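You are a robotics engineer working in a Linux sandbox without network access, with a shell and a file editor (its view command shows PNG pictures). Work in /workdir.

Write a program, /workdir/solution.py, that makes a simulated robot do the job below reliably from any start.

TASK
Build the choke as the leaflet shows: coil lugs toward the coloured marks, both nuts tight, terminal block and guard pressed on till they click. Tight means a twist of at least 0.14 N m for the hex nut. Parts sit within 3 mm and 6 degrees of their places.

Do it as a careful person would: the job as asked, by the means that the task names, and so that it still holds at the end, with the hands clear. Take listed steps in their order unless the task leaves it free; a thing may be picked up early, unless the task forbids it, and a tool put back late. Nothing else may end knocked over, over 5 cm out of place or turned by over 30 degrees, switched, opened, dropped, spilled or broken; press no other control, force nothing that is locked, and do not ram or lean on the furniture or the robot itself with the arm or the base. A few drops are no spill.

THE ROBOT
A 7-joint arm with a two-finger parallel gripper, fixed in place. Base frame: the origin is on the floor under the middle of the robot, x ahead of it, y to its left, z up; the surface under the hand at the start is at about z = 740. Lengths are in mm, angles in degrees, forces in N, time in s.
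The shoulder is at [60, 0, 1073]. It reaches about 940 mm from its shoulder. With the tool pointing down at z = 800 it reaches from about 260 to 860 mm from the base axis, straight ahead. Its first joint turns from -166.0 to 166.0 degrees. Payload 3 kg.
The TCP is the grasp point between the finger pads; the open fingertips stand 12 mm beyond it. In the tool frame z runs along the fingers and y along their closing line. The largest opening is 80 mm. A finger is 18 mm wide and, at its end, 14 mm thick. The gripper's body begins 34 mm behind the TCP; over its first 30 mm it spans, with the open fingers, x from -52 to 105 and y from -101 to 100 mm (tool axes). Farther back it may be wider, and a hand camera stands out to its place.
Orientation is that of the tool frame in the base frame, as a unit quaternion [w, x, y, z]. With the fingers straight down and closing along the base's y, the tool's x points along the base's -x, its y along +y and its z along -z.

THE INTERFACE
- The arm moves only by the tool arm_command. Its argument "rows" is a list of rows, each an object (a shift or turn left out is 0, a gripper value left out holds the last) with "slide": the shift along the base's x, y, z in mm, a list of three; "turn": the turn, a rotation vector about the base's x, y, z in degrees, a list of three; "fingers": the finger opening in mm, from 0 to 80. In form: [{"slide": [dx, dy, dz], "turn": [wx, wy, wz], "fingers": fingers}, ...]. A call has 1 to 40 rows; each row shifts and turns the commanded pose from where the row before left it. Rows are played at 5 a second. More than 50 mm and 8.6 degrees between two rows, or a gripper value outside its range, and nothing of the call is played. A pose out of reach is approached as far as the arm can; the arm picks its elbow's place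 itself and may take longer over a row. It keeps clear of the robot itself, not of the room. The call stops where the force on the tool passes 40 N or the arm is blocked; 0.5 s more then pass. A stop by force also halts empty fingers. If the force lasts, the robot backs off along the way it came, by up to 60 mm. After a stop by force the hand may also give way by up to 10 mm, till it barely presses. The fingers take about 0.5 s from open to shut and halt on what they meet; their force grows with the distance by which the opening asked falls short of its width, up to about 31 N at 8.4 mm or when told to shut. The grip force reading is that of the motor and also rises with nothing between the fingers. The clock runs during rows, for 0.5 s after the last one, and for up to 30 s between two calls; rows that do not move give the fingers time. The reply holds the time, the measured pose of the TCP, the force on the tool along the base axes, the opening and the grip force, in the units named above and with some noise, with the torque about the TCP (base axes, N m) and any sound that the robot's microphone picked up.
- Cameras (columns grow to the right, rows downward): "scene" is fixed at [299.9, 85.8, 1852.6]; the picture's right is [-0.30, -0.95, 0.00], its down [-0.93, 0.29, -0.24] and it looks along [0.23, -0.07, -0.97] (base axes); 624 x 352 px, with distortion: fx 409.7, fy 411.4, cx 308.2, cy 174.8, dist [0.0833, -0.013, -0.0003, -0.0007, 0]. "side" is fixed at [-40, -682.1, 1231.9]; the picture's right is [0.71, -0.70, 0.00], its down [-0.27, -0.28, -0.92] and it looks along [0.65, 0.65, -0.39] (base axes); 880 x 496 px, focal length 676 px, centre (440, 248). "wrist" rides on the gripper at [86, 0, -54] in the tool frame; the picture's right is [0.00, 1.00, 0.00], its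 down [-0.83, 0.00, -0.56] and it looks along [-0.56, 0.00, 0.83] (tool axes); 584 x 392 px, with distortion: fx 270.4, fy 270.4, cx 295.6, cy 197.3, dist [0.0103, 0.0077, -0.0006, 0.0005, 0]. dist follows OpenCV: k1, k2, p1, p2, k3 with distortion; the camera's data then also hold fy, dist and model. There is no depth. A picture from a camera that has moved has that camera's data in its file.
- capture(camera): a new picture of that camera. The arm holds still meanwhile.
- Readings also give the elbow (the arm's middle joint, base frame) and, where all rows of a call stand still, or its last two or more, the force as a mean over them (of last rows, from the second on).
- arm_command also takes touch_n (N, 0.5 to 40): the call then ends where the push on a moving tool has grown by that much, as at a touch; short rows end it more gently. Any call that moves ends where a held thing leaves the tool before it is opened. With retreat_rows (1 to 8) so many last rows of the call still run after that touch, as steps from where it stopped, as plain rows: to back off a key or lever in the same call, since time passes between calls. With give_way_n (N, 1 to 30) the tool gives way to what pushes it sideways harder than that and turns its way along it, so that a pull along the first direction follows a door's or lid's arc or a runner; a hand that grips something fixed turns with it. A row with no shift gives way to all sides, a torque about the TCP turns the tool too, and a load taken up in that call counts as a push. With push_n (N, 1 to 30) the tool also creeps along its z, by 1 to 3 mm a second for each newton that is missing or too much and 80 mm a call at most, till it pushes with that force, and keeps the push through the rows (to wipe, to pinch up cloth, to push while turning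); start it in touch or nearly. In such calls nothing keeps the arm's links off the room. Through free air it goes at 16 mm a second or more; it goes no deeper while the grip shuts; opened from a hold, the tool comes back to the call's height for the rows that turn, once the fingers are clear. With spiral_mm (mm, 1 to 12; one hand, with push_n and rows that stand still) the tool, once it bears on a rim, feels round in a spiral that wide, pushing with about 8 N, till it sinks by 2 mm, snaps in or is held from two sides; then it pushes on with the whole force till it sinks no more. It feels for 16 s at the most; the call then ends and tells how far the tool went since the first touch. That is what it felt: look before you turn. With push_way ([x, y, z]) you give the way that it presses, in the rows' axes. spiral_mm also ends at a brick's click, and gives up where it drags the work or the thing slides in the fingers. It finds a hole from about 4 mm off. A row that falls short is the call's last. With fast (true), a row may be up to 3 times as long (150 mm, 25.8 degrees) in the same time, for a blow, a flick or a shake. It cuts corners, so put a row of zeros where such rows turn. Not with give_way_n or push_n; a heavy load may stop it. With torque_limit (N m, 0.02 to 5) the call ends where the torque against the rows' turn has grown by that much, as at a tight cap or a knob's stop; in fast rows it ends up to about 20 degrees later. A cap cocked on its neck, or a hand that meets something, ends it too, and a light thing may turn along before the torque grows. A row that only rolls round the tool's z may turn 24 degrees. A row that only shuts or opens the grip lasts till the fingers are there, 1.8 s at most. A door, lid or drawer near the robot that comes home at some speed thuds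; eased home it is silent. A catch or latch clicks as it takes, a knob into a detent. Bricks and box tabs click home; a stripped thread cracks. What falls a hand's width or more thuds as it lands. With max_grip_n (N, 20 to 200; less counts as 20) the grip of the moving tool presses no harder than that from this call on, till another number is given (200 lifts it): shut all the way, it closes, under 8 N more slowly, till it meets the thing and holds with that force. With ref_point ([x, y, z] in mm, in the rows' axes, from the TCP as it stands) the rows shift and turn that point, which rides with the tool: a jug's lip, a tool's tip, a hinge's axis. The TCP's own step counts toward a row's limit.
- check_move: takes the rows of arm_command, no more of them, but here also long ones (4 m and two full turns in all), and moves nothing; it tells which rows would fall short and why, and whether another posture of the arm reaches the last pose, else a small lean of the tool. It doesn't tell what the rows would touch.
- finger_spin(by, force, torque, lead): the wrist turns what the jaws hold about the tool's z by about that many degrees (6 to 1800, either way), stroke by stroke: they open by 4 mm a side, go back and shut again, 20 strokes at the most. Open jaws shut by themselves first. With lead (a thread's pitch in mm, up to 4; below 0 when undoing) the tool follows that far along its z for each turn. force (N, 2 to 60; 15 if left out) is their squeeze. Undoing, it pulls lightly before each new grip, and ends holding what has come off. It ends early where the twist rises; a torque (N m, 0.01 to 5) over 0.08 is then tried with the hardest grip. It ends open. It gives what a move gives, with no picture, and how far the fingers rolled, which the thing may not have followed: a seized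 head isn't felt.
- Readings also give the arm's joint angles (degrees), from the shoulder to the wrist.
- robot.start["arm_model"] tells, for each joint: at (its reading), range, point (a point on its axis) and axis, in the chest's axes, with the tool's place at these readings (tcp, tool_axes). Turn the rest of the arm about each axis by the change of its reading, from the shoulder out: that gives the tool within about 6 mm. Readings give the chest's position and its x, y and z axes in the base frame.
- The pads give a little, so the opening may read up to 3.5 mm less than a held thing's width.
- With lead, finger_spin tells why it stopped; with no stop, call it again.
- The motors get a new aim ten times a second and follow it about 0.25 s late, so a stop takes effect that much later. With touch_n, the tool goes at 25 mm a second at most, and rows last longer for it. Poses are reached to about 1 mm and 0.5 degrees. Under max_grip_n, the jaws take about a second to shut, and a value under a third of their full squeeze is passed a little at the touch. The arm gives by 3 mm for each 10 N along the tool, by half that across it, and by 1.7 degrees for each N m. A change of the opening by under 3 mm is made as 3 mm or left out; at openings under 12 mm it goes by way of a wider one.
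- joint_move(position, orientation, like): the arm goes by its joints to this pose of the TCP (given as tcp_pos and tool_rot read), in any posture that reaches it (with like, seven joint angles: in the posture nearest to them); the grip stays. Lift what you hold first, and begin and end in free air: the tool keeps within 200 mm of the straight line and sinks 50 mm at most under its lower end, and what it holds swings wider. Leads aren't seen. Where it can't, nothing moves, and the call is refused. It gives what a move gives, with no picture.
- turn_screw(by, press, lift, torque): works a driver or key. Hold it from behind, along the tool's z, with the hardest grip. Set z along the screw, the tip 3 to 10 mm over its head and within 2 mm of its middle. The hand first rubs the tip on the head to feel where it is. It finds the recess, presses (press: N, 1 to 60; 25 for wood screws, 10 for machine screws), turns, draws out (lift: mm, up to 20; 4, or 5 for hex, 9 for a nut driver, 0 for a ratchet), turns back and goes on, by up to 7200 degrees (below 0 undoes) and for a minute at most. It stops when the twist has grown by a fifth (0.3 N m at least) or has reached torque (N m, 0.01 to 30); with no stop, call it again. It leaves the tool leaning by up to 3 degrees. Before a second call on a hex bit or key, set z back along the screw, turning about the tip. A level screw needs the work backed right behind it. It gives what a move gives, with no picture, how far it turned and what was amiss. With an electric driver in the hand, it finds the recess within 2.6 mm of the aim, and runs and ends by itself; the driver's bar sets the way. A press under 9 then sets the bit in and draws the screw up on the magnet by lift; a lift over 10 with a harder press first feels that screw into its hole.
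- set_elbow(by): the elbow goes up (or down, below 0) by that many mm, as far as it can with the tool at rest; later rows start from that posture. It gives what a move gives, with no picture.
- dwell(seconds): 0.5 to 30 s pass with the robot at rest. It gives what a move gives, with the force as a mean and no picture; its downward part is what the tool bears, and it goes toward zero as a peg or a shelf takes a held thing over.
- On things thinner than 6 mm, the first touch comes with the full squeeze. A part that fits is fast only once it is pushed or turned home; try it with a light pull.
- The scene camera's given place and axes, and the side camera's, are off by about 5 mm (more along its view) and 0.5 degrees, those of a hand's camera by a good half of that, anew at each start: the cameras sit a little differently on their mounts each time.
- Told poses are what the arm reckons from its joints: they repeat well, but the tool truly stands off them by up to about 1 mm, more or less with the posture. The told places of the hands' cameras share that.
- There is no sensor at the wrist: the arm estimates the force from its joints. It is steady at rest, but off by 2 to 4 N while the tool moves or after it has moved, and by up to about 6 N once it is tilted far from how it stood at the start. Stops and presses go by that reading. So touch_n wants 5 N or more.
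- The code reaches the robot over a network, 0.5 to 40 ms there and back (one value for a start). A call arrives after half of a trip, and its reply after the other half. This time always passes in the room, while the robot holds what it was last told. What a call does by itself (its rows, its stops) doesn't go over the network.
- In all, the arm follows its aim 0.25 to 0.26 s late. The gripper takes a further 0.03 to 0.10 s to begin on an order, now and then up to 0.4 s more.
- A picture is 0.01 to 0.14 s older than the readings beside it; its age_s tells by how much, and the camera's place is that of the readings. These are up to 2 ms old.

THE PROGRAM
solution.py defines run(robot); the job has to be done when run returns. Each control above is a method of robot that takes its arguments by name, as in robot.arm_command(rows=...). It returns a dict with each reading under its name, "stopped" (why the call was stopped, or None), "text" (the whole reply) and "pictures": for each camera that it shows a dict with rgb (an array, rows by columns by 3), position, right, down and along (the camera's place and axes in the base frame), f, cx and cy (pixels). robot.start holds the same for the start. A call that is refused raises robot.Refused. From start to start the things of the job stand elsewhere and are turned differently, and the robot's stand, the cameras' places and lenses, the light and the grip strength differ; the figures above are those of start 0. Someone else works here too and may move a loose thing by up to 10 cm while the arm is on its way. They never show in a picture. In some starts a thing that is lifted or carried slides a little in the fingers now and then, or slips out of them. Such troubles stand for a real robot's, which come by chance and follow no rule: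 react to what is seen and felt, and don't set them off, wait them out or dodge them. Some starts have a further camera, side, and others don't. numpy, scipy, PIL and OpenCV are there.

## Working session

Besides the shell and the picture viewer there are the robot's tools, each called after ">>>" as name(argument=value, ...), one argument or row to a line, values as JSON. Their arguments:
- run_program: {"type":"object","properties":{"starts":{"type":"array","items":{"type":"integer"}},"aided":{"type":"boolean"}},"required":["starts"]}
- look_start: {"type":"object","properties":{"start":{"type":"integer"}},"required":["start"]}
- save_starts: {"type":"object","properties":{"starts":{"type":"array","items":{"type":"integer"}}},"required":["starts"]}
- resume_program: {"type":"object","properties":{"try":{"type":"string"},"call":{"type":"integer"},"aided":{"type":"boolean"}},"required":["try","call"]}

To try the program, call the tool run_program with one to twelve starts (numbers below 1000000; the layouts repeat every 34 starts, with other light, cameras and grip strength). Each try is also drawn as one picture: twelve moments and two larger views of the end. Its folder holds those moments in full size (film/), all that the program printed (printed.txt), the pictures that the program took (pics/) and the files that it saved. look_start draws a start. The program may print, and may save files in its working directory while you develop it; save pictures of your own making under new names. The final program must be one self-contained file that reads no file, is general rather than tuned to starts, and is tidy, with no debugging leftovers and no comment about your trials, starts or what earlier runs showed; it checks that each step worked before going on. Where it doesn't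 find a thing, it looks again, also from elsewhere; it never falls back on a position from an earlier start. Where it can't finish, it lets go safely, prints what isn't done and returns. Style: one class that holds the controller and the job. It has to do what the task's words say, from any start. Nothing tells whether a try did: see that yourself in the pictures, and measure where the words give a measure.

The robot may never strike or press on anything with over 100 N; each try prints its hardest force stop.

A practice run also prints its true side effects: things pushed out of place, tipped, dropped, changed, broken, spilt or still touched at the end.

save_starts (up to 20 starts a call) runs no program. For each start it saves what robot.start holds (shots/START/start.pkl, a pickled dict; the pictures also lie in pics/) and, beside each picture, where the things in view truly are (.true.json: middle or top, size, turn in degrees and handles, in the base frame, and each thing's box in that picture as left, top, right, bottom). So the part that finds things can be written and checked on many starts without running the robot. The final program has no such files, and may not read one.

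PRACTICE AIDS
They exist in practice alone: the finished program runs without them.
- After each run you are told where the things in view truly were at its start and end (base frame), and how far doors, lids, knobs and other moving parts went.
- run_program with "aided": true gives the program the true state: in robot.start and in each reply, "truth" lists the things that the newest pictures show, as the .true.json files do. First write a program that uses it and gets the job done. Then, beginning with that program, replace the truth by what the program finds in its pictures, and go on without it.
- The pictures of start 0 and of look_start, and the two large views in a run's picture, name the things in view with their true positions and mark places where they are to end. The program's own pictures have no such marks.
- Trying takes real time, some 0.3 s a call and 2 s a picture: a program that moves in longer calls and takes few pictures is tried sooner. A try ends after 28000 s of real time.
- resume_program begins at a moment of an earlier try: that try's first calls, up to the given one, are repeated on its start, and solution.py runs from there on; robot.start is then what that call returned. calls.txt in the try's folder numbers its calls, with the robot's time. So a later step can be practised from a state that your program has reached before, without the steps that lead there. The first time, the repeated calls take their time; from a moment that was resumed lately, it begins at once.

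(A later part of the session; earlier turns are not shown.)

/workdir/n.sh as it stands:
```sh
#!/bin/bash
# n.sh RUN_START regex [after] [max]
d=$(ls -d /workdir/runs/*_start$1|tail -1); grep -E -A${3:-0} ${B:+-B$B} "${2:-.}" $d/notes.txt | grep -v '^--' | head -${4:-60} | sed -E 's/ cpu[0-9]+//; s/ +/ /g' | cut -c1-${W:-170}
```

```bash
cd /workdir && sed -n 430,860p src/f_control.py
```

```text
                T = shift(*behind - low - ahead * (((tips - low) @ ahead).max() + 4)) @ R
                track = np.concatenate([apply(motion(share), tips + T[:3, 3]) for share in np.linspace(0, 1, 7)])
                level = ground_level(self.ground, track).max() + 2
                if level + 3 < top:
                    poses.append(shift(z=level - behind[2]) @ T)
        return poses

    def drags(self, part, at, opening):
        """Poses of the fingertips on top of a part, over a point of it."""
        top = at + part.pose[:3, :3] @ (upward(part) * KINDS[part.kind].half)
        turned = [turn('z', heading(top - self.arm.points[0]) + a) @ DOWN @ turn('y', lean)
                  for lean in (0, -20, 20, -31, 31, -38, 38, -48, 48) for a in range(0, 360, 30)]
        return [shift(*top - lowest_point(apply(R, fingers(opening).corners))) @ R for R in turned]

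    def slides(self, part):
        """Level motions for a part, the simplest first: (whether it is dragged, where it is touched, the motion).

        A long part that is touched near one end swings about the other, or about a corner that it lies against.
        """
        middle = part.pose[:3, 3]
        axes = [unit(side * axis * (1, 1, 0)) for axis in part.pose[:3, :3].T for side in (1, -1) if abs(axis[2]) < .6]
        inward = unit((self.arm.points[0] - middle) * (1, 1, 0))
        compass = [rotation(a * UP) @ inward for a in (0, 40, -40, 90, -90, 135, -135, 180)]
        ends = [side * part.pose[:3, 0] * KINDS[part.kind].half[0] for side in (1, -1)]
        options = [(length + 90 * dragged, dragged, middle, level_motion(middle, length * direction, 0))
                   for length in (36, 60, 90, 130) for dragged in (False, True)
                   for direction in (compass if dragged else axes)]
        options += [(cost + 2 * abs(a), dragged, middle + share * end, level_motion(middle - pivot * end, 0 * end, a))
                    for cost, dragged, share, pivot in ((60, False, .65, 1), (150, True, .65, 1), (170, True, .5, .6),
                                                        (250, True, 0, 1), (270, True, 0, .6))
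                    for end in ends if np.hypot(*end[:2]) > 40 for a in (20, -20, 35, -35, 55, -55)]
        return [option[1:] for option in sorted(options, key=lambda option: option[0])]

    def plan_slide(self, part, step):
        """A way to push or drag a part to where it can be taken, even if it stops a little short; or None.

        For a part that lies far out, it will do to bring it nearer.
        """
        def takeable(lying):
            return self.supposing(part, lying, lambda: self.plan_move(part, step))

        def nearer(lying):
            return FAR_OUT < polar(self.arm, part.pose)[1] > polar(self.arm, lying)[1] + 15

        for will_do in (takeable, nearer):
            for dragged, at, motion in self.slides(part):
                opening = 14 if dragged and part.kind != 'nut' and motion(1)[0, 1] == 0 else 0
                starts = self.drags(part, at, opening) if dragged else self.pushes(part, at, motion)
                lying = self.slid(part, lambda share: motion(.8 * share)) if starts else None
                if lying is None or not will_do(lying) or not dragged and self.slid(part, motion) is None:
                    continue
                hand = level_motion(at, apply(motion(1), at) - at, 0) if dragged else motion
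                stations = [shift(z=STANDOFF), shift(z=25), shift(), hand(.5), hand(1), shift(z=30) @ hand(1)]
                spare = self.reaches([S @ T for T in starts for S in stations], part).reshape(len(starts), -1).min(1)
                for T, degrees in zip(starts, spare):
                    if (degrees > 1 and all(self.room(S @ T, opening, but=part) > 0 for S in stations)
                            and all(self.free_above(S @ T, opening, but=part) for S in (shift(), hand(1)))):
                        return SimpleNamespace(start=T, motion=hand, opening=opening, dragged=dragged, lying=lying)
        return None

    # ------------------------------------------------------------ looking

    def snap(self):
        view = make_view(self.robot.capture(camera='wrist')['pictures']['wrist'], self.mount, self.opening)
        self.tool = view.tool
        if self.held:
            self.held.pose = self.tool @ inv(self.grasp)
            view.blockers = [thing(self.held.kind, self.held.pose)]
        return view

    def snap_from(self, T):
        self.travel(T, None if self.held else 80)
        return self.snap()

    def look_at(self, point, distance, roll=0., pitch=0., but=None):
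        """A picture of a point, from as near to the wanted place as the arm and the room allow."""
        out = point - self.arm.points[0]
        options = sorted(((abs(r) / 30 + abs(p) / 12 + d / 25, r, p, d) for r in range(-90, 91, 30)
                          for p in (-24, -12, 0, 12, 24) for d in (0, 35, 70, 130)), key=lambda o: o[0])
        poses = []
        for _, r, p, d in options:
            R = turn('z', heading(out) + roll + r) @ DOWN @ turn('y', pitch + p)
            poses.append(shift(*point) @ R @ pose(CAMERA[:3, :3]) @ shift(z=-distance - d) @ inv(CAMERA))
        around = point + np.array([(x, y, 6) for x in (-12, 12) for y in (-12, 12)])
        screens = [o for o in self.others(but) if outside(o.shape, apply(inv(o.pose), [point]))[0] > 6]
        poses = [T for T, spare in zip(poses, self.reaches(poses)) if spare > 6]
        for must_clear in (screens, []):
            for T in poses:
                if self.room(T, 80, carrying=True) > 12 and self.free_above(T, 80) and not any(
                        hidden(o.shape, apply(inv(o.pose) @ T, CAMERA[:3, 3]), apply(inv(o.pose), around), 0).any()
                        for o in must_clear):
                    return self.snap_from(T)
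        return self.overview(heading(out), np.clip(np.hypot(*out[:2]) - 140, 370, 600), 23)

    def overview(self, azimuth, radius, tilt):
        """A picture from high over the bench, with the camera so far out from the shoulder and tilted outward."""
        poses = [shift(*self.arm.points[0, :2], self.bench + 345) @ turn('z', azimuth) @ shift(radius - less)
                 @ turn('y', -tilt) @ turn('z', 90) @ turn('x', 180) @ inv(CAMERA) for less in range(0, 161, 20)]
        for T, spare in zip(poses, self.reaches(poses)):
            if spare > 5 and self.room(T, 80, carrying=True) > 10:
                return self.snap_from(T)
        return self.snap()

    def plans(self, views, middle, size):
        """A function that lays the views onto a plane at some height over the bench."""
        return lru_cache(None)(lambda level, cell: from_above(views, ground_grid(middle, (size, size), cell),
                                                              self.bench + level))

    def measure(self, kind, T, views, but=None):
        """Fits a thing of some kind to the views, from pose T and from the turns of it that look nearly the same."""
        spec, others = KINDS[kind], self.others(but)
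        views = best_views(views, spec.shape, T, 3 if spec.grips else 8)

        def fitted(start):
            if spec.grips:
                return fit_part(spec.shape, start, views, self.ground, others)
            return fit(spec.shape, start, views, (6, 4, 2.5, 1.5), LEVEL, others)

        first = fitted(T)
        fits = [first] + [fitted(first.pose @ N) for N in spec.near[1:] if first.share > .15]
        for f in fits:
            if kind == 'core' and not shows_marks(views, thing(kind, f.pose), self.grey):
                f.proof = -np.inf
        best = max(fits, key=lambda f: f.proof * (.9 if f.pose[2, 2] < -.7 else 1))
        found = thing(kind, best.pose, margin={'core': 2., 'leaflet': 8.}.get(kind, .6 if 'board' in kind else 3.))
        found.share, found.proof = best.share, best.proof / len(spec.shape.points)
        found.proof /= 1 + sum(o.kind == kind and overlap(o.shape, o.pose, found.shape, found.pose) for o in self.doubted)
        if kind == 'bar':  # any two long edges would pass for its sides
            found.proof *= min(1, best.crosswise / .5) ** 2
        if kind == 'yoke' and (np.abs(apply(inv(self.core.pose), best.pose[:3, 3])) < PLATE.high + (0, 0, 30)).all():
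            found.proof *= .6  # so would those of the core's plate
        if kind == 'coil':
            hues = hues_at(views, apply(found.pose, WINDING), others + [found], self.grey)
            found.colour = max(hues, key=hues.get) if max(hues.values()) > .25 else None
        return found

    def taken(self, kind, T):
        """Whether a thing of this kind at pose T would be inside something that is known."""
        rivals = self.others() + (self.boards if 'board' in kind or kind == 'leaflet' else [])
        return any(overlap(KINDS[kind].shape, T, o.shape, o.pose) for o in rivals)

    def at_hand(self, T):
        """Whether a place is on the stretch of bench that the work is done on."""
        aside = wrap(heading(T[:3, 3]) - heading(self.core.pose[:3, 3])) if self.core else 0
        return 200 < np.hypot(*T[:2, 3]) < 1020 and abs(aside) < 80

    def leads(self, kind, lie, views, plan_at, most):
        """The likeliest things of a kind that the views show lying in a certain way."""
        spec, found = KINDS[kind], []
        raised = kind in PARTS or kind == 'spanner'
        points, directions, level = top_edges(spec.shape, lie)
        rest = -apply(lie, spec.shape.corners)[:, 2].min()
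        plan = plan_at(8 * round((level + rest + 4 * raised) / 8), 4 if spec.shape.radius > 190 else 2)
        ways = sum((lie @ S @ N @ inv(lie))[2, 2] > .9 for S in spec.alike for N in spec.near)
        for score, x, y, a in likely_places(plan, points, directions, 360 / ways)[:150]:
            plain = sum(o.share > (.6 if kind in PARTS and len(views) > 3 else .25) for o in found)
            if plain == most or len(found) > most + 10 or score < .3:
                break
            z = ground_level(self.ground, np.array([[x, y, 0]]))[0] if raised else self.bench
            T = shift(x, y, z + rest) @ turn('z', a) @ lie
            if kind == 'leaflet' and T[:2, 1] @ (x, y) < 0:
                T = T @ turn('z', 180)
            if self.at_hand(T) and painted_as(spec, T, plan, self.grey) and not self.taken(kind, T):
                for view in best_views(views, spec.shape, T, 1):
                    ray = (x, y, plan.z) - view.camera[:3, 3]
                    T = shift(*ray[:2] * (z + rest + level - plan.z) / ray[2]) @ T
                found.append(self.measure(kind, lay_down(spec.shape, T, self.ground) if raised else T, views))
                found[-1].rank = score + min(found[-1].proof, .8)
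        return [o for o in found if o.proof > (.2 if len(views) > 2 and kind in PARTS else .11)]

    def missing(self, kind):
        return KINDS[kind].count - sum(o.kind == kind for o in self.boards + self.things)

    def find_missing(self, kinds, views, plan_at, any_way=False, beyond_doubt=False):
        """Searches the views for the things of some kinds that aren't known, and adds what it finds."""
        for kind in kinds:
            spec = KINDS[kind]
            missing = self.missing(kind)
            lies = spec.lies if any_way else spec.lies[:2 if kind in ('nut', 'yoke') else 1]
            leads = [o for lie in lies if missing > 0
                     for o in self.leads(kind, lie, views, plan_at, missing + (6 if kind == 'nut' else 1))]
            for found in sorted(leads, key=lambda o: -o.rank):
                sure = found.share > .66 and found.proof > .35
                if missing and (sure or not beyond_doubt) and not self.taken(kind, found.pose):
                    (self.boards if 'board' in kind else self.things).append(found)
                    self.note('found', kind, found.colour, untwist(found.pose), found.share, found.proof)
                    missing -= 1

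    def forget(self, part):
        self.things = [o for o in self.things if o is not part]
        self.built = {name: o for name, o in self.built.items() if o is not part}
        self.done &= set(self.built)
        self.lost.append(part)

    def has_moved(self, o, views, least):
        """Whether views from nearby that should show a certain share of a thing don't show it where it was."""
        return (best_views(views, o.shape, o.pose, 1, least, self.others(o))
                and min(gap(view.camera, o.pose) for view in views) < 380
                and self.measure(o.kind, o.pose, views, but=o).share < .28)

    def forget_moved(self, views):
        """Forgets the loose parts that the views should show but don't.  Tells whether there were any."""
        gone = [o for o in self.loose() if self.has_moved(o, views, .8)]
        for part in gone:
            self.note('gone', part.kind, part.pose[:3, 3])
            self.forget(part)
        return bool(gone)

    def catch_up(self, views):
        """Takes note of what the views show to have been moved."""
        if self.setbacks and self.has_moved(self.core, views, .15):
            self.find_core_again()
        self.forget_moved(views)

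    def find_core(self):
        """Looks to either side, farther and farther, till the core is seen.  Gives the views by their azimuth."""
        start = polar(self.arm, self.tool)[0]
        views = {}
        for radius in (370, 520):
            for k in (0, 1, -1, 2, -2, 3, -3, 4, -4, 5, -5):
                azimuth = start - 25 * k * (1 if start > 0 else -1)
                if abs(azimuth) < 110:
                    view = views[azimuth, radius] = self.overview(azimuth, radius, 12)
                    middle = apply(view.camera, (0, -100, 345))
                    self.find_missing(['core'], list(views.values()), self.plans(list(views.values()), middle, 900))
                    if self.things:
                        self.core = self.things[0]
                        return views
        raise RuntimeError('the core is not to be seen')

    def sweep(self, seen=()):
        """Pictures of the whole bench round the core, near and far; from other places each time."""
        azimuth, radius = polar(self.arm, self.core.pose)[:2]
        side = 1 if polar(self.arm, self.aim)[0] > azimuth else -1
        wider = 1 + .2 * (self.sweeps % 3)
        self.sweeps += 1
        near = [(azimuth + side * wider * a, 370, 12) for a in (50, 25, 0, -25, -50)]
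        far = [(azimuth + side * wider * a, max(radius + 90, 570), 23) for a in (-45, -27, -9, 9, 27, 45)]
        return [self.overview(*place) for place in near + far
                if not any(abs(a - place[0]) < 12 and r == place[1] for a, r in seen)]

    def survey(self):
        """Finds the core, how the camera sits on the hand, and everything else on the bench."""
        self.boards, self.things, self.core = [], [], None
        seen = self.find_core()
        views = list(seen.values()) + self.sweep(seen)
        self.core.pose = self.measure('core', self.core.pose, views, but=self.core).pose
        self.calibrate(views, views)
        plan_at = self.plans(views, self.core.pose[:3, 3], 1400)
        self.find_missing(FURNITURE[:2], views, plan_at)
        if self.boards:
            self.grey = np.median(np.concatenate([colours_at(views, apply(o.pose, o.shape.inner))
                                                  for o in self.boards]), 0)
        self.find_missing(FURNITURE[2:], views, plan_at)
        middle = apply(self.core.pose, (0, 0, 55))
        self.calibrate([self.look_at(middle, distance, roll, pitch, but=self.core) for distance, roll, pitch in
                        ((240, -70, 0), (230, -30, 25), (260, 0, -10), (230, 40, 25), (240, 80, 0))], views)
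        self.find_missing(PARTS, views, self.plans(views, self.core.pose[:3, 3], 1400))
        if any(map(self.missing, KINDS)):
            self.search_bench()

    def calibrate(self, views, earlier):
        """Measures how the camera sits on the hand from views of the core, and corrects some earlier views."""
        T, mount, share = calibrate(self.core.shape, self.core.pose, views, self.mount)
        self.note('calibrated', untwist(mount), untwist(T), share, self.grey)
        if share < .3:
            raise RuntimeError('the core is not where it seemed to be')
        self.core.pose, self.mount = T, mount
        for view in earlier:
            view.camera = view.told @ mount

    def search_bench(self):
        """Looks all over the bench, and then at the core, for whatever is missing."""
        views = self.sweep()
        self.forget_moved(views)
        self.find_missing(FURNITURE + PARTS, views, self.plans(views, self.core.pose[:3, 3], 1500), any_way=True)
        self.lost = [thing(kind, self.core.pose @ shift(x)) for kind in PARTS if self.missing(kind) for x in (-65, 65)]
        if not self.search_lost():
            self.doubted = []

    def search_lost(self):
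        """Looks round the places where parts were that have slipped or been moved.  Tells whether it found them."""
        kinds = {o.kind for o in self.lost}
        while self.lost:
            middle, kind = np.r_[self.lost[0].pose[:2, 3], self.bench + 40], self.lost[0].kind
            views = [self.look_at(middle, 270, roll, pitch, but=self.core) for roll, pitch in ((-75, 10), (0, 30), (75, 10))]
            self.catch_up(views)
            plan_at = self.plans(views, middle, 600)
            self.find_missing(PARTS, views, plan_at, any_way=True, beyond_doubt=True)
            if self.missing(kind):
                self.find_fallen(kind, views, plan_at, middle)
            self.lost = [o for o in self.lost if self.missing(o.kind)
                         and (o.kind != kind or np.linalg.norm(o.pose[:2, 3] - middle[:2]) > 80)]
        return not any(map(self.missing, kinds))

    def find_fallen(self, kind, views, plan_at, middle):
        """Searches round a point for a part that may also lean on something or lie on top of it, and adds it."""
        spec, known = KINDS[kind], [o for o in self.others() if gap(o.pose, shift(*middle)) < 300 + o.shape.radius]
        leads = [o for lie in spec.lies for o in self.leads(kind, lie, views, plan_at, 2)]
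        starts = [shift(z=h) @ self.core.pose @ step.seat for step in STEPS for h in range(0, 70, 6)
                  if step.kind == kind and step.name not in self.built]
        for view in sorted(views, key=lambda view: view.camera[2, 2]):
            if any(o.share > .66 and o.proof > .35 for o in leads):
                break
            starts += [shift(*d * unit(T[:3, 3] - view.camera[:3, 3])) @ T
                       for _, T in likely_poses(spec, view, middle, known + self.boards, self.grey)[:40]
                       for d in range(-24, 25, 8)]
            fits = [fit(spec.shape, T, views, (5,), others=known) for T in starts
                    if apply(T, spec.shape.corners)[:, 2].min() > self.bench - 10]
            tilted = [self.measure(kind, f.pose, views) for f in sorted(fits, key=lambda f: -f.proof)[:12]]
            leads += [o for o in tilted if o.share > .5 and o.proof > .2
                      and any(clearance(o.shape, o.pose, q.shape, q.pose) < 4 for q in known + self.ground)]
            leads, starts = [o for o in leads if not self.taken(kind, o.pose)], []
        self.note('fallen', kind, [(untwist(inv(self.core.pose) @ o.pose).round(), o.share, o.proof) for o in sorted(leads, key=lambda o: -o.proof)[:2]])
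        if leads:
            self.things.append(max(leads, key=lambda o: o.proof))
            self.count_if_seated(self.things[-1])

    def count_if_seated(self, part):
        """Counts a part as put on if it has fallen onto a seat that it suits."""
        for step in STEPS:
            if (step.kind, step.colour) == (part.kind, part.colour) and step.name not in self.built:
                seat = self.core.pose @ step.seat
                off = min((untwist(inv(seat @ S) @ part.pose) for S in KINDS[step.kind].alike), key=np.linalg.norm)
                height, turned = (20, 40) if step.kind == 'nut' else (3, 5)
                if (np.abs(off) < (2.5, 2.5, height, 6, 6, turned)).all():
                    part.pose = part.pose if step.kind == 'nut' else seat
                    self.clicked = False
                    self.count_as_built(step, part)

    def count_as_built(self, step, part):
        part.seated, part.margin = True, .3
        self.built[step.name] = part

    def inspect(self, part):
        """Looks closely at a loose part and what is round it.  Gives the part as it is found, or None."""
        views = []
        for roll in np.roll((0, 70, -70), self.setbacks):
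            views.append(self.look_at(part.pose[:3, 3], 160 + part.shape.radius / 2, roll, but=part))
            self.forget(part)
            self.catch_up(views)
            plan_at = self.plans(views, part.pose[:3, 3], 240 + 2 * part.shape.radius)
            leads = [self.measure(part.kind, part.pose, views)]
            leads += [o for lie in KINDS[part.kind].lies for o in self.leads(part.kind, lie, views, plan_at, 2)]
            found = max(leads, key=lambda o: o.proof * (.85 if flips_needed(o.kind, upward(o)) else 1))
            self.note('inspect', part.kind, found.colour, untwist(inv(part.pose) @ found.pose), found.share, [(o.pose[2, 2], o.proof) for o in sorted(leads, key=lambda o: -o.proof)[:3]])
            if found.share < (.45 if len(views) == 3 else .3) or found.proof < .08:
                self.doubted.append(part)
                break
            self.lost = [o for o in self.lost if o is not part]
            self.things.append(found)
            part, found.views = found, views
            if found.share > .62 and not self.setbacks and not flips_needed(part.kind, upward(part)):
                break
        self.search_lost()
        return part if any(o is part for o in self.things) else None

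    def look_in_hand(self, view):
        """Measures anew how the held part sits between the fingers."""
        view.blockers = []
        part, expected = self.held, self.tool @ inv(self.grasp)

        def best(starts, reaches):
            return max((fit(part.shape, T, [view], reaches, (3, 1, 3, 1, 5, 1), axes=self.tool[:3, :3]) for T in starts),
                       key=lambda f: f.proof)

        found = best([expected], (8, 5, 3, 2, 1.5))
        if found.share < .55:
            found = best([expected] + [self.tool @ shift(x, 0, z) @ turn('y', a) @ inv(self.grasp) for x in (-5, 0, 5)
                                       for z in (0, 5) for a in (-16, -8, 0, 8, 16)], (8, 5, 3, 2, 1.5))
        found = best([shift(*x * self.tool[:3, 0]) @ found.pose for x in (0, -2.2, 2.2)], (4, 2.5, 1.5))
        self.note('in hand', untwist(inv(expected) @ found.pose), found.share)
        if found.share < .25:
            raise RuntimeError(f'the {part.kind} is not seen in the fingers')
        part.pose, self.grasp = found.pose, inv(found.pose) @ self.tool
        view.blockers = [thing(part.kind, part.pose)]

    # ------------------------------------------------------------ taking and setting down

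    def check_hold(self):
        if self.held and self.opening < self.width - 4:
            part, self.held = self.held, None
            part.pose = self.tool @ inv(self.grasp)
            self.forget(part)
            raise RuntimeError(f'the {part.kind} slipped out of the fingers')

    def check_still_there(self, part):
        view, others = self.snap(), self.others(part)
        if self.forget_moved([view]):
            raise RuntimeError('something has been moved')
        if best_views([view], part.shape, part.pose, 1, .5, others):
            if fit(part.shape, part.pose, [view], others=others).share < .3:
                self.barred.append(self.aim)
                raise RuntimeError(f'the {part.kind} is not where it was')
            part.views = part.views[-2:] + [view]

    def take(self, part, g):
        """Takes a part and lifts it.  Tells False, with nothing taken, where a nearer look shows it turned otherwise."""
        above = part.pose @ g.G @ shift(z=-STANDOFF)
        self.travel(above, 80 if self.free_above(above, 80) else g.opening)
        self.check_still_there(part)
        found = self.measure(part.kind, part.pose, part.views, but=part)
        change, part.pose = untwist(inv(part.pose) @ found.pose), found.pose
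        self.note('before grasp', change, found.share)
        if np.abs(change[:3]).max() > 4 or np.abs(change[3:]).max() > 12:
            return False
        goal = self.above_ground(part.pose @ g.G, g.opening)
        local = apply(inv(goal) @ part.pose, part.shape.frame)
        clear = FINGERTIP + 5 - local[np.abs(local[:, 0]) < 12, 2].min()
        self.follow([self.aim] + self.line(self.aim, goal @ shift(z=-clear - 8), 20), g.opening)
        self.move(goal @ shift(z=-clear), 5)
        for _ in range(2):
            if self.move(goal, 5, touch_n=TOUCH) or gap(self.tool, goal) < 2:
                break
            self.move(goal @ shift(z=-clear), 8)
        else:
            self.barred.append(goal)
            raise RuntimeError(f'the fingers met something beside the {part.kind}')
        if not self.grip(g.width):
            if self.opening < 3:
                self.doubted.append(part)
                self.forget(part)
            raise RuntimeError(f'the fingers missed the {part.kind}')
        self.held, self.width = part, self.opening
        self.grasp = inv(part.pose) @ self.tool
        self.grasp[:3, 3] += g.G[:3, 1] * (g.G[:3, 1] @ (g.G[:3, 3] - self.grasp[:3, 3]))
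        self.grasp[:3, :3] = rotation(swing(self.grasp[:3, 1], g.G[:3, 1])) @ self.grasp[:3, :3]
        self.follow([shift(z=h) @ self.aim for h in (3, 10, 22, 38, 52, 60)])
        return True

    def above_ground(self, T, opening):
```

```bash
cd /workdir && sed -n 860,1266p src/f_control.py
```

```text
    def above_ground(self, T, opening):
        """A pose of the tool, raised so far that the fingers don't touch the ground."""
        return shift(z=max(0, *(o.margin - clearance(fingers(round(opening)), T, o.shape, o.pose)
                                for o in self.ground))) @ T

    def let_go(self):
        self.held.pose = self.tool @ inv(self.grasp)
        self.held = None
        self.set_fingers(self.opening + 8)

    def set_down(self, release=None, up=None):
        """Sets the held part down on a board, at a planned pose of the tool or else as it hangs now."""
        part = self.held
        if release is None:
            part.pose = self.tool @ inv(self.grasp)
            up = upward(part)
            release = self.plan_set_down(part, self.grasp, self.width + 8, up, up)
            if release is None:
                release = self.plan_set_down(part, self.grasp, self.width + 8, up, self.grasp[:3, :3] @ -UP)
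            if release is None:
                raise RuntimeError(f'there is no place to set the {part.kind} down')
        self.travel(shift(z=45) @ release)
        self.move(shift(z=15) @ release, 10)
        self.move(self.above_ground(shift(z=-1.5) @ release, self.width + 8), 3, touch_n=6)
        self.let_go()
        self.move(self.aim @ shift(z=-45), 12)
        lying = pose(rotation(swing(part.pose[:3, :3] @ up, UP)) @ part.pose[:3, :3], part.pose[:3, 3])
        part.pose, part.views = lay_down(part.shape, lying, self.ground), []

    def slide(self, part, plan):
        """Slides a part over the ground, pushed from behind or dragged under the fingertips."""
        self.travel(shift(z=STANDOFF) @ plan.start, plan.opening)
        self.check_still_there(part)
        if plan.dragged:
            self.move(shift(z=16) @ plan.start, 10)
            self.move(shift(z=-5) @ plan.start, 2, touch_n=6)
        elif not self.move(plan.start, 5, touch_n=TOUCH):
            self.barred.append(plan.start)
            raise RuntimeError(f'the fingers met something beside the {part.kind}')
        count = len(self.line(self.aim, plan.motion(1) @ self.aim, 4, 2))
        path = [plan.motion(k / count) @ self.aim for k in range(1, count + 1)]
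        if plan.dragged:
            self.follow(path, push_n=TOUCH, push_way=(-UP).tolist())
            self.aim = self.tool
        else:
            self.follow(path, touch_n=18)
            self.move(plan.motion(-1 / count) @ self.aim)
        part.pose, part.views = plan.lying, []
        self.rise(30, 10)

    def choose(self, step):
        """The loose part that suits a step best, one that has fallen on the core first; searches where none is known."""
        for _ in range(3):
            parts = [o for o in self.loose() if o.kind == step.kind and (o.colour == step.colour or not o.views)]
            parts.sort(key=lambda o: (o.colour != step.colour, gap(o.pose, self.core.pose)))
            fallen = [o for o in parts if (np.abs(apply(inv(self.core.pose), o.pose[:3, 3])) < PLATE.high + 20)[:2].all()]
            if len(parts) > 1 and step.colour is None:
                return fallen[0] if fallen and self.setbacks < 4 else next(
                    (o for o in parts if self.plan_direct(o, step)), parts[0])
            if parts:
                return parts[0]
            self.search_bench()
        raise RuntimeError(f'no {step.kind} is to be found')

    def fetch(self, step):
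        """Takes a part for a step, held so that it can go on.  Moves it, or what is in the way, first if need be."""
        for _ in range(8):
            part = self.inspect(self.choose(step))
            for _ in range(2 if part and part.colour == step.colour else 0):
                g = self.plan_direct(part, step)
                self.note('direct', g and (g.width, g.lean, g.opening, g.cost))
                if g is None:
                    self.make_way(part, step)
                    break
                if self.take(part, g):
                    return
        raise RuntimeError(f'no {step.kind} could be taken')

    def make_way(self, part, step):
        """Moves a part to where, and turns it to how, it can be taken for its step; or moves a neighbour away."""
        (_, width, at), half = KINDS[step.kind].grips[0], KINDS[step.kind].half
        usual = shift(*at[:2], max(at[2] + PAD_MIDDLE, FINGERTIP + 2 - half[2])) @ DOWN
        seat_free = any(self.way_on(step, usual @ S @ turn('y', lean), width + 8, but=part)
                        for lean in self.leans_for(step) for S in TWO_WAYS)
        spot = part.pose if seat_free else self.core.pose @ step.seat
        near = sorted((o for o in self.loose() if o is not part and gap(o.pose, spot) < o.shape.radius + 150),
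                      key=lambda o: gap(o.pose, spot) - o.shape.high[2])
        if seat_free and self.rearrange(part, step):
            return
        for other in near:
            if self.plan_move(other) or self.plan_slide(other, None):
                other = self.inspect(other)
                if other is None or self.rearrange(other, None):
                    return
        self.widest_berth = NARROW_BERTH
        raise RuntimeError(f'the {part.kind} lies so that the hand cannot take it')

    def rearrange(self, part, step):
        """Sets a part down on free ground, or at least slides it to where it can be taken.  Tells whether it did."""
        for _ in range(2):
            g = self.plan_move(part, step)
            self.note('move', part.kind, g and (g.width, g.lean, g.opening, g.up, polar(self.arm, g.release)))
            if g and self.take(part, g):
                self.set_down(g.release @ inv(g.G) @ self.grasp, g.up)
                return True
        plan = self.plan_slide(part, step)
        self.note('push', part.kind, plan and (plan.dragged, step_between(part.pose, plan.lying), polar(self.arm, plan.start)))
        if plan:
            self.slide(part, plan)
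        return plan is not None

    # ------------------------------------------------------------ putting on

    def line_up(self, step, hover):
        """Looks past the held part from either side at what it goes onto, and gives the part's place."""
        views = []
        for side in (-1, 1):
            for back, aside in ((45, 65) if step.kind == 'bar' else (-30, 50), (0, 50), (-30, 25), (0, 0)):
                T = shift(*hover[:2, :2] @ (back, side * aside), 0) @ hover
                if self.reaches([T])[0] > 2 and self.room(T, self.opening, carrying=True) > 9:
                    break
            self.follow(self.line(self.aim, T, 20) + [T]) if views else self.travel(T)
            views.append(self.snap())
            self.look_in_hand(views[-1])
        under = next((s for s in STEPS if s.kind == step.on), None)
        guide = self.built[under.name] if under else self.core
        spread = (10, 10, .7, .15, .15, 3) if under else (10, 10, .3, .01, .01, .01)
        found = fit(guide.shape, guide.pose, views, spread=spread, others=self.others(guide))
        if found.share < .55:
            found = max((fit(guide.shape, guide.pose @ shift(x, y), views, spread=spread, others=self.others(guide))
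                         for x in (-2.5, 0, 2.5) for y in (-4, -2, 0, 2, 4)), key=lambda f: f.proof)
        self.note('guide', untwist(inv(guide.pose) @ found.pose), found.share)
        if found.share < .25:
            self.find_core_again()
            raise RuntimeError(f'the {step.on} was not where it had been')
        return found.pose @ (shift(z=step.seat[2, 3] - under.seat[2, 3]) if under else step.seat)

    def find_core_again(self):
        """Measures the core's place anew, from higher up; what is built on it goes with it."""
        views = [self.look_at(self.core.pose[:3, 3], 330, roll, 15, but=self.core) for roll in (-50, 50)]
        known, self.things = self.things, []
        leads = self.leads('core', np.eye(4), views, self.plans(views, self.core.pose[:3, 3], 640), 2)
        self.things = known
        if leads:
            moved = max(leads, key=lambda o: o.rank).pose @ inv(self.core.pose)
            self.note('core again', step_between(self.core.pose, moved @ self.core.pose))
            for o in [self.core, *self.built.values()]:
                o.pose = moved @ o.pose

    def put_on(self, step):
        """Brings the held part to its place on the core and lets it go there."""
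        part = self.held
        to_rim = step.rim - step.seat[2, 3] + KINDS[step.kind].half[2]
        over = max(STUD_TOP - step.rim + 18, 22)
        self.look_in_hand(self.snap())
        _, S, _ = self.way_for_held(step)
        seat = self.line_up(step, shift(z=to_rim + over) @ self.core.pose @ step.seat @ S @ self.grasp)
        self.way_for_held(step)
        seat = seat @ min(KINDS[step.kind].alike, key=lambda A: np.abs(seat @ A - part.pose)[:3, :3].sum())
        self.move(shift(z=to_rim + over) @ seat @ self.grasp)
        self.move(shift(z=to_rim + 6) @ seat @ self.grasp, 12)
        self.look_in_hand(self.snap())
        lift = self.way_for_held(step)[2]
        home = seat @ self.grasp
        self.settle(shift(z=to_rim + 2) @ home)
        self.insert(step, home, lift)
        self.let_go()
        part.pose = seat
        self.count_as_built(step, part)

    def way_for_held(self, step):
        way = self.way_on(step, self.grasp, self.width + 8)
        if way is None or pad_area(step.kind, self.grasp) < LEAST_PAD_AREA / 2:
            self.set_down()
            raise RuntimeError(f'the {step.kind} was not held so that it could go on')
        return way

    def insert(self, step, home, lift):
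        """Lowers the held part till it is so much above its seat; presses those that click."""
        home_too = lift < 2.5 or step.kind == 'nut'
        self.rise(home[2, 3] + lift - 2 * home_too - self.tool[2, 3], 3, touch_n=TOUCH)
        self.clicked = self.heard_click()
        self.note('insert', step.name, step_between(home, self.tool), 'lift', lift, self.reply['ft_force'])
        before = np.inf
        while home_too and home[2, 3] + lift + 3 < self.tool[2, 3] < before - 1.5:
            before = self.tool[2, 3]
            self.follow([self.aim] * 3, push_n=TOUCH, spiral_mm=2.5)
            self.aim = self.tool
            self.clicked |= self.heard_click()
            self.note('spiral', step_between(home, self.tool), self.reply['text'].split('chest axes')[1][50:])
        if self.tool[2, 3] - home[2, 3] - lift > 3:
            raise RuntimeError(f'the {step.kind} caught on its way down')
        for force in (28, 36) if step.on != 'core' else ():
            if not self.clicked:
                self.rise(-16, 2, touch_n=force)
                self.clicked = self.heard_click()
                self.note('press', force, step_between(home, self.tool), self.reply['ft_force'], self.reply.get('heard'))
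                self.move(shift(z=.5) @ home, 4)

    def heard_click(self):
        return any(sound in str(self.reply.get('heard')) for sound in ('snap', 'click'))

    def check_seated(self, step):
        """Draws the hand back and looks whether the part is on its seat.  Presses it down if it stands high."""
        part = self.built[step.name]
        ends = np.outer((-1, 1), KINDS[step.kind].half * X)
        for attempt in range(3):
            self.follow([self.aim] + self.line(self.aim, shift(z=max(70, self.bench + STUD_TOP + 40 - self.aim[2, 3]))
                                               @ self.aim, 20), self.opening)
            self.set_fingers(80)
            views = [self.snap()]
            if attempt:
                views.append(self.look_at(part.pose[:3, 3], 200, but=self.core))
            heights = np.arange(0, step.rim - step.seat[2, 3] + 2 * KINDS[step.kind].half[2], 4)
            fits = [fit(part.shape, shift(z=h) @ part.pose, views, spread=(.3, .3, 5, 3, 3, 1), others=self.others(part))
                    for h in heights]
            found = fits[0] if fits[0].share > .55 else max(fits, key=lambda f: f.share * (f.proof > 0))
            high = (apply(found.pose, ends) - apply(part.pose, ends))[:, 2].max() > 3 + part.shape.radius / 35
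            level = angle(found.pose[:3, 2], part.pose[:3, 2]) < 6
            self.note('seated', untwist(inv(part.pose) @ found.pose), found.share, fits[0].share)
            if found.share > .3 and level and not high and (step.on == 'core' or self.clicked or attempt == 2):
                return
            if found.share > .3 and (attempt or step.on != 'core'):
                self.press_down(step, found.pose)
        self.forget(part)
        if found.share > .45:
            self.things.append(thing(part.kind, found.pose))
        raise RuntimeError(f'the {step.name} is not on its seat')

    def press_down(self, step, T):
        """Presses with the fingertips on top of a part that is at pose T, on its way to its seat."""
        opening = {'collar': 28, 'coil': 28}.get(step.kind, 0)
        top = apply(T, (0, 0, self.built[step.name].shape.high[2] * np.sign(T[2, 2])))
        poses = [pose((self.core.pose @ turn('z', a) @ DOWN)[:3, :3], top + FINGERTIP * UP) for a in (0, 180)]
        rest = self.others(self.built[step.name])
        for touch, spare in zip(poses, self.reaches(poses)):
            if spare > 3 and self.room(touch, opening, things=rest) > 0:
                self.travel(shift(z=60) @ touch, opening)
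                self.move(shift(z=6) @ touch)
                depth = T[2, 3] - self.built[step.name].pose[2, 3] + (0 if step.on == 'core' else 14)
                self.move(shift(z=-depth - 2) @ touch, 2, touch_n=12 if step.on == 'core' else 34)
                self.clicked |= self.heard_click()
                return

    # ------------------------------------------------------------ the nuts

    def see_nut(self, step, anew=False):
        """Measures the nut on its stud, between the open fingers.  Its height is known better from its turns."""
        nut, view = self.built[step.name], self.snap()
        seat = pose(self.core.pose[:3, :3], (*nut.pose[:2, 3], self.core.pose[2, 3] + step.seat[2, 3]))
        spread = (.7, .7, 10, 1, 1, 30)
        found = fit(nut.shape, seat @ shift(z=nut.pose[2, 3] - seat[2, 3])
                    @ turn('z', heading(nut.pose[:3, 0]) - heading(seat[:3, 0])), [view], spread=spread)
        if anew or found.share < .55:
            found = max((fit(nut.shape, seat @ shift(z=h) @ turn('z', a), [view], spread=spread)
                         for h in range(0, 19, 2) for a in (0, 20, 40)), key=lambda f: f.share)
        self.note('nut', untwist(inv(self.core.pose @ step.seat) @ found.pose), found.share, nut.height)
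        if found.share < .35:
            if self.setbacks:
                self.forget(nut)
            raise RuntimeError('the nut is not seen on its stud')
        nut.pose, seen = found.pose, found.pose[2, 3] - seat[2, 3]
        if nut.height is None:
            nut.height = THREAD_START if seen > THREAD_START - 1.5 else seen
        nut.height = np.clip(nut.height, seen - 1.8, seen + 1.8)

    def at_nut(self, nut, roll):
        """The tool's pose round a nut on its stud, for a roll of the wrist.  It leans a little if the arm has to."""
        upright = polar(self.arm, shift(*nut.pose[:3, 3] + 8 * UP) @ DOWN)[:3]
        poses = [from_polar(self.arm, [*upright, roll, 0, lean]) for lean in (0, 1, 2, 3, 4, -2, -4)]
        return next((T for T, spare in zip(poses, self.reaches(poses)) if spare > 1.5), poses[0])

    def roll_by(self, degrees):
        """Rolls the hand about the tool's axis; above 0 is the way that tightens."""
        count = int(abs(degrees) / 23) + 1
        return self.follow([self.aim @ turn('z', degrees * k / count) for k in range(1, count + 1)])

    def go_to_nut(self, step):
        """Brings the open fingers round a nut on its stud."""
        nut = self.built[step.name]
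        if gap(self.tool, nut.pose) > 22:
            T = self.at_nut(nut, np.clip(polar(self.arm, self.aim)[3], -40, 130))
            self.travel(shift(z=35) @ T, 26)
            self.move(shift(z=max(0, self.core.pose[2, 3] + STUD_TOP + 3 - T[2, 3])) @ T, 6, touch_n=TOUCH)
        self.set_fingers(26)
        self.see_nut(step, anew=True)

    def grip_nut(self, nut):
        """Winds the wrist back and grips a nut by its flats.  Gives the degrees that the wrist can then turn."""
        low, high = self.arm.range[6] + (14, -14)
        joint = self.reply['joint angles'][6]
        back = joint - low
        back -= (heading(self.aim[:3, 0]) + back - heading(nut.pose[:3, 0])) % 60
        self.roll_by(-back)
        self.move(self.at_nut(nut, polar(self.arm, self.aim)[3]), 3)
        if not self.grip(13.3):
            raise RuntimeError('the fingers missed the nut on its stud')
        return high - joint + back

    def release_nut(self, step, turned):
        nut, sunk = self.built[step.name], turned / 360 * THREAD_PITCH
        self.set_fingers(26)
        nut.pose, nut.height = shift(z=-sunk) @ nut.pose @ turn('z', -turned), nut.height - sunk
        self.see_nut(step)

    def run_down(self, step):
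        """Turns a nut down its thread till it is just short of the bar."""
        nut = self.built[step.name]
        self.go_to_nut(step)
        for _ in range(12):
            if nut.height > .9:
                degrees = min(self.grip_nut(nut), (nut.height - .55) / THREAD_PITCH * 360)
                self.roll_by(degrees)
                self.release_nut(step, degrees)
        if nut.height > 2:
            raise RuntimeError('the nut does not go down its thread')

    def tighten(self, step, stride):
        """Turns a nut till it holds against the jaws and prises them apart.  Gives the greatest twist, in N m."""
        self.go_to_nut(step)
        for _ in range(5):
            most, turned, twist_felt = self.grip_nut(self.built[step.name]), 0, 0.
            least = self.opening
            while turned + stride < most and self.opening < max(least + .9, 13.1):
                self.roll_by(stride)
                turned += stride
                least = min(least, self.opening)
                twist_felt = max(twist_felt, self.reply['wrist_torque'][2])
                self.note('  t', turned, self.opening, self.reply['wrist_torque'][2], self.reply.get('heard'))
            held_back = self.opening >= max(least + .9, 13.1)
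            self.release_nut(step, turned - 25 * held_back)
            if held_back and self.built[step.name].height < 2:
                return twist_felt
        raise RuntimeError('the nut does not come tight')

    def fasten(self, step):
        """Runs a nut down.  With both down it tightens them in turn, as one alone would lever the bar up."""
        self.run_down(step)
        nuts = [s for s in STEPS if s.kind == 'nut' and s.name in self.built]
        if len(nuts) == 2:
            for s, stride in zip(nuts[::-1] * 2, (20, 20, 5, 5)):
                if not any(self.tighten(s, stride) > TIGHT or stride > 5 for _ in range(3)):
                    raise RuntimeError(f'the {s.name} is not tight')
                self.rise(40)
        else:
            self.rise(40)

    # ------------------------------------------------------------ the job

    def back_off(self):
        """Draws the hand, and what it holds, clear of whatever it was at."""
        self.aim = self.aim if gap(self.aim, self.tool) < 3 else self.tool
        if not self.held and self.aim[2, 3] < self.bench + STUD_TOP + 30:
            self.set_fingers(self.opening + 8)
            self.move(self.aim @ shift(z=-30), 8)
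        self.rise(max(0, self.bench + STUD_TOP + 60 - self.aim[2, 3]), 12)

    def attempt(self, name, action, times=8):
        """Tries an action till it works, backing off after each setback.  Tells whether it worked."""
        for self.setbacks in range(times):
            try:
                if self.setbacks:
                    self.back_off()
                if self.held and self.setbacks % 3 == 0:
                    self.set_down()
                action()
                return True
            except (RuntimeError, self.robot.Refused) as trouble:
                print(f'{name}: {trouble}')
                self.note('SETBACK', trouble)
        return False

    def do(self, step):
        self.note('STEP', step.name)
        if self.held and (self.held.kind, self.held.colour) != (step.kind, step.colour):
            self.set_down()
        if not self.held and not self.search_lost():
            self.search_bench()
        if step.name not in self.built:
            if not self.held:
                self.fetch(step)
            self.put_on(step)
        if step.kind == 'nut':
            self.fasten(step)
        else:
            self.check_seated(step)
        self.done.add(step.name)
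        self.doubted, self.barred, self.widest_berth = [], [], BERTH

    def withdraw(self):
        """Leaves nothing in the fingers, and the hand well clear of the work."""
        self.back_off()
        self.rise(max(0, self.bench + 260 - self.aim[2, 3]))

    def to_do(self):
        return [step for step in STEPS if step.name not in self.done]

    def run(self):
        going = self.attempt('survey', self.survey, 3)
        for _ in range(2 * len(STEPS)):
            if going and self.to_do():
                going = self.attempt(self.to_do()[0].name, lambda: self.do(self.to_do()[0]))
        self.attempt('withdrawing', self.withdraw, 4)
        print('Not done: ' + ', '.join(step.name for step in self.to_do()) if self.to_do() else 'The choke is built.')

def run(robot):
    ChokeBuilder(robot).run()
```

```bash
cd /workdir && cat dev.py; cat rp.py; cat show.py; ./n.sh 54 'DROP|slipped' 40 200 | grep -v posture | tail -70
```

```text
import sys,time,pickle,traceback,copy; sys.path.insert(0,'/workdir')
import sol
from sol import *
np.set_printoptions(suppress=True,precision=2,linewidth=250)
def fmt(w):
    if isinstance(w,(float,np.floating)): return f'{w:.2f}'
    if isinstance(w,(tuple,list)): return '('+' '.join(map(fmt,w))+')'
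    return str(w).replace('\n',' ')
class Dev(ChokeBuilder):
    drop=0; drop_at=None; drops=0; window=(0,16); most=99; dropped=()
    def note(self,*w): print(f"{self.reply['clock']:.0f}",f'c{self.robot.n}',f'v{len(self.log)-1}',f'cpu{time.process_time()-self.t0:.0f}',*map(fmt,w),file=self.out,flush=True)
    def note_stop(self,ended):
        if not ended: self.note('stop',str(self.reply['stopped']).replace('the force on the tool ','').split(';')[0],self.tool[:3,3],self.reply['ft_force'],np.round(self.reply['joint angles']))
        if self.reply.get('heard'): self.note('heard',self.reply['heard'])
    def take(self,part,g):
        ok=super().take(part,g)
        self.drop_at=None
        if ok and self.drops<self.most and self.rng.random()<(self.drop.get(part.kind,0) if isinstance(self.drop,dict) else self.drop) and (part.kind not in self.dropped or part.kind in('collar','coil')): self.drop_at=self.reply['clock']+self.rng.uniform(*self.window)
        return ok
    def follow(self,path,opening=None,**o):
        if self.held and self.drop_at is not None and not o and opening is None:
            k=max(0,int((self.drop_at-self.reply['clock'])*5))
            if k<len(path):
                self.drop_at=None; self.drops+=1; self.dropped=self.dropped+(self.held.kind,)
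                if k: super().follow(path[:k])
                self.note('DROP',self.held.kind,untwist(inv(self.core.pose)@self.tool@inv(self.grasp)).round())
                super().follow([self.aim]*2,min(80,self.opening+12)); self.opening=0; self.check_hold()
        return super().follow(path,opening,**o)
    def snap(self):
        v=super().snap(); w=copy.copy(v); w.blockers=[]; w.rgb=cv2.imencode('.png',v.rgb)[1]
        self.log.append((w,[(o.kind,o.pose.copy(),o is self.held) for o in self.boards+self.things])); return v
    def do(self,step):
        self.states[(step.name,self.robot.n)]=self.state(); super().do(step)
    def state(self):
        def bare(o): return dict(kind=o.kind,pose=o.pose.copy(),colour=o.colour,seated=o.seated,margin=o.margin,name=next((n for n,b in self.built.items() if b is o),None),held=o is self.held)
        return dict(ground=[bare(o) for o in self.boards],things=[bare(o) for o in self.things],lost=[bare(o) for o in self.lost],done=set(self.done),aim=self.aim,mount=self.mount,grey=self.grey,grasp=self.grasp,width=self.width)
    def restore(self,s):
        def full(d):
            o=thing(d['kind'],d['pose'],margin=d['margin']); o.colour=d['colour']; o.seated=d['seated']
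            if d['name']: self.built[d['name']]=o
            if d['held']: self.held=o
            if d['kind']=='core': self.core=o
            return o
        self.boards=[full(d) for d in s['ground']]; self.things=[full(d) for d in s['things']]; self.lost=[full(d) for d in s.get('lost',[])]
        self.done=set(s.get('done',self.built))
        self.aim,self.mount,self.grey,self.grasp,self.width=(s[k] for k in('aim','mount','grey','grasp','width'))
class Count:
    def __init__(s,r): s.r=r; s.n=0; s.start=r.start; s.Refused=r.Refused
    def __getattr__(s,k):
        f=getattr(s.r,k)
        def g(**kw): s.n+=1; return f(**kw)
        return g
def run(robot,resume=None,last=None,**drop):
    b=Dev(Count(robot)); b.out=open('notes.txt','w'); b.log=[]; b.states={}; b.t0=time.process_time(); vars(b).update(drop)
    b.rng=np.random.default_rng(int(robot.start['pictures']['scene']['rgb'].sum()) if robot.start.get('pictures',{}).get('scene') else 0)
    if resume:
        d,call=resume; key,s=next((k,s) for k,s in pickle.load(open(f'/workdir/runs/{d}/states.pkl','rb')).items() if k[1]==call)
        b.restore(s); b.robot.n=call; b.survey=lambda:None
    if last is not None:
        todo=b.to_do; b.to_do=lambda: [s for s in todo() if STEPS.index(s)<=last]
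    try: b.run()
    except Exception: traceback.print_exc(file=b.out); print('CRASH')
    b.note('END'); b.out.close(); pickle.dump(b.log,open('log.pkl','wb')); pickle.dump(b.states,open('states.pkl','wb'))
def fetch_only(robot,names,**kw):
    """survey, then only take the named steps' parts and set them down again"""
    def job(b):
        b.attempt('survey',b.survey,3)
        for st in STEPS:
            if st.name in names:
                b.note('STEP',st.name)
                def act():
                    if not b.held: b.fetch(st)
                    b.note('FETCHED'); b.set_down()
                b.attempt(st.name,act,4)
    Dev.run=job; run(robot,**kw)
"""offline replay helper: b=at(dir,i) gives a builder with the world as believed at view i"""
import pickle,sol,dev
from sol import *
from show import load,draw,sheet,crop
class Fake:
    class Refused(Exception): pass
    start=pickle.load(open('/workdir/shots/0/start.pkl','rb')); n=0
class Off(dev.Dev):
    def note(self,*w): print(*map(dev.fmt,w))
_L={}
def at(d,i):
    L=_L[d]=_L.get(d) or load('runs/'+d); b=Off(Fake()); S=list(pickle.load(open(f'runs/{d}/states.pkl','rb')).values())
    b.grey,b.mount=(S[0]['grey'],S[0]['mount']) if S else (np.array([176.,170,161]),inv(L[-1][0].told)@L[-1][0].camera); b.L=L
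    for k,T,h in L[i][1]:
        o=thing(k,T,margin={'core':2.,'leaflet':8.}.get(k,.6 if 'board' in k else 3.)); (b.boards if 'board' in k else b.things).append(o)
        if k=='core': b.core=o
    for o in b.things:
        for s in STEPS:
            if s.kind==o.kind and gap(o.pose,b.core.pose@s.seat)<3: b.count_as_built(s,o); o.colour=s.colour
    b.aim=b.tool=L[i][0].tool; b.V=[v for v,_ in L]
    return b
import sys,pickle,glob
from sol import *
def load(d=None):
    L=pickle.load(open((d or sorted(glob.glob('runs/*'))[-1])+'/log.pkl','rb'))
    for v,_ in L:
        if v.rgb.ndim<3: v.rgb=cv2.imdecode(v.rgb,1)
    return L
def draw(v,items,s=1.5,crop=None,lines=True):
    im=cv2.resize(v.rgb[::-1,::-1,::-1],None,fx=s,fy=s,interpolation=cv2.INTER_CUBIC)
    O=[thing(k,T) for k,T,*_ in items if k in KINDS]; keep=v.blockers; v.blockers=[]
    for o in O if lines else []:
        P,_=seen_edges(v,o.shape,o.pose,[q for q in O if q is not o])
        if len(P):
            for p in ((v.size-.5-project(v,apply(o.pose,P)))*s-.5).round().astype(int): im[p[1]:p[1]+2,p[0]:p[0]+2]=(255,255,0)
    v.blockers=keep
    return im
def sheet(ims,cols=2,name='a'):
    ims=list(ims)
    while len(ims)%cols: ims.append(ims[0]*0)
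    cv2.imwrite(f'v/{name}.png',np.vstack([np.hstack(ims[i:i+cols]) for i in range(0,len(ims),cols)]))
if __name__=='__main__':
    a=sys.argv[1:]; d=a.pop(0) if a and a[0].startswith('runs') else None
    L=load(d)
    if not a: print([(i,[k for k,T,h in t if h]) for i,(v,t) in enumerate(L) if any(h for k,T,h in t)],len(L))
    else: sheet([draw(*L[int(i)][:2],s=1.5 if len(a)<5 else 1) for i in a],2 if len(a)<5 else 3)
def crop(v,items,kind,size=110,out=200,lines=True,near=None):
    c=[t for t in items if t[0]==kind]; 
    T=min(c,key=lambda t:gap(t[1],v.tool if near is None else shift(*near)))[1]
    s=out/size; im=draw(v,items,s,lines=lines); p=((v.size-project(v,T[:3,3][None])[0])*s).astype(int)
    im=cv2.copyMakeBorder(im,out,out,out,out,0); p=np.clip(p,0,np.array(im.shape[1::-1])-2*out)+out
    return im[p[1]-out//2:p[1]+out//2,p[0]-out//2:p[0]+out//2]
210 c116 v39 DROP coil [-120. -100. 150. -0. 0. 15.]
211 c117 v39 SETBACK the coil slipped out of the fingers
212 c118 v39 STEP yellow coil
222 c124 v42 fallen coil (([-164. -114. 49. -49. 33. -154.] 0.67 0.81) ([-164. -114. 49. -49. 33. -154.] 0.67 0.81))
242 c126 v43 inspect coil yellow [-1.1 0.91 -1.3 0.5 -0.96 -0.83] 0.73 ((0.75 0.28))
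248 c128 v44 inspect coil yellow [ 2.38 0. 0.98 179.95 0.22 0.75] 0.77 ((-0.74 0.60))
257 c130 v45 inspect coil yellow [ -0.28 0.21 0.27 179.71 -0.21 -0.11] 0.66 ((0.74 0.72))
257 c130 v45 direct (59 0 73 1.33)
269 c132 v46 before grasp [-0.27 -0.26 0.12 -0.74 0.55 0.17] 0.52
275 c136 v46 grip 49.30 34.50
275 c136 v46 SETBACK the fingers missed the coil
280 c139 v46 STEP yellow coil
287 c141 v47 inspect coil yellow [ 9.27 3.58 -27.89 -145.17 -18.96 32.86] 0.65 ((-1.00 0.26) (-0.74 -0.03))
295 c143 v48 inspect coil yellow [-1.49 -0.29 -0.98 0.53 -3.27 0.63] 0.63 ((-1.00 0.62))
304 c145 v49 inspect coil yellow [-0.02 0.08 -0.06 -0.23 0.03 -0.07] 0.64 ((-1.00 0.92))
304 c145 v49 direct None
304 c145 v49 move coil None
304 c145 v49 move coil None
304 c145 v49 push coil (True [-17.41 22.94 -0.3 0.85 1.76 0. ] [-12.78 396.18 806.24 0. 0. -0. ])
334 c149 v50 stop stopped in row 10: changed by as much as was asked [447. -88.2 807.6] (-0.70 0.30 2.70) [-16. 11. 2. 156. -1. 14. 0.]
342 c153 v51 inspect coil yellow [-11.72 18.61 1.08 178.92 0.46 -3.96] 0.70 ((1.00 0.26) (-1.00 -0.09))
350 c155 v52 inspect coil yellow [-0.87 0.31 0.67 0.41 3.07 -0.05] 0.68 ((-1.00 0.71) (1.00 0.64) (0.01 0.15))
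357 c157 v53 inspect coil yellow [ -0.04 0.24 0.05 -179.55 0.18 -0.14] 0.69 ((-1.00 1.04) (-1.00 1.04))
357 c157 v53 direct None
357 c157 v53 move coil None
357 c157 v53 move coil None
357 c157 v53 push coil (True [-28.16 6.03 0.41 0.47 0.04 0. ] [-12.06 392.17 805.53 0. 0. -0. ])
383 c161 v54 stop stopped in row 9: changed by as much as was asked [442.1 -81.5 806. ] (-0.30 -0.50 1.70) [-11. 10. -1. 157. 1. 13. -1.]
385 c162 v54 stop None [409.2 -73.5 812.7] (3.70 2.50 14.10) [-11. 6. -1. 163. 1. 11. -1.]
386 c163 v54 stop None [406. -74.2 837.5] (0.10 0.90 0.50) [-11. -1. -1. 164. -0. 17. 0.]
390 c165 v55 inspect coil yellow [ 0.7 25. -0.66 0.11 0.71 0.25] 0.69 ((-1.00 0.35) (-1.00 0.03))
398 c167 v56 inspect coil yellow [ 1.31 0.31 1.07 -0.07 -1.24 0.42] 0.67 ((-1.00 0.68) (-1.00 0.67) (-0.01 0.16))
406 c169 v57 inspect coil yellow [-0.11 0.13 -0.05 -0.29 0.22 -0.03] 0.67 ((-1.00 0.98) (-1.00 0.98))
406 c169 v57 direct None
406 c169 v57 move coil None
406 c169 v57 move coil None
406 c169 v57 push coil (True [-28.16 6.03 0.34 0.37 0.15 0. ] [-12.07 388.86 805.6 0. 0. -0. ])
435 c173 v58 stop stopped in row 10: changed by as much as was asked [440.7 -82. 806.4] (-0.70 0.20 0.30) [ -9. 10. -2. 157. 4. 13. -3.]
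437 c174 v58 stop None [408.4 -75. 814.4] (4.90 1.40 14.30) [ -8. 5. -4. 164. 2. 11. -1.]
439 c175 v58 stop None [404.7 -74.6 839.7] (1.90 -0.90 1.20) [ -8. -1. -4. 164. 1. 17. -1.]
442 c177 v59 inspect coil yellow [ 0.57 26.45 -0.68 0.05 0.7 0.79] 0.69 ((-1.00 0.36) (-1.00 0.02))
450 c179 v60 inspect coil yellow [ 1.31 0.47 1.14 -0.03 -1.17 0.54] 0.67 ((-1.00 0.68) (-1.00 0.68))
```

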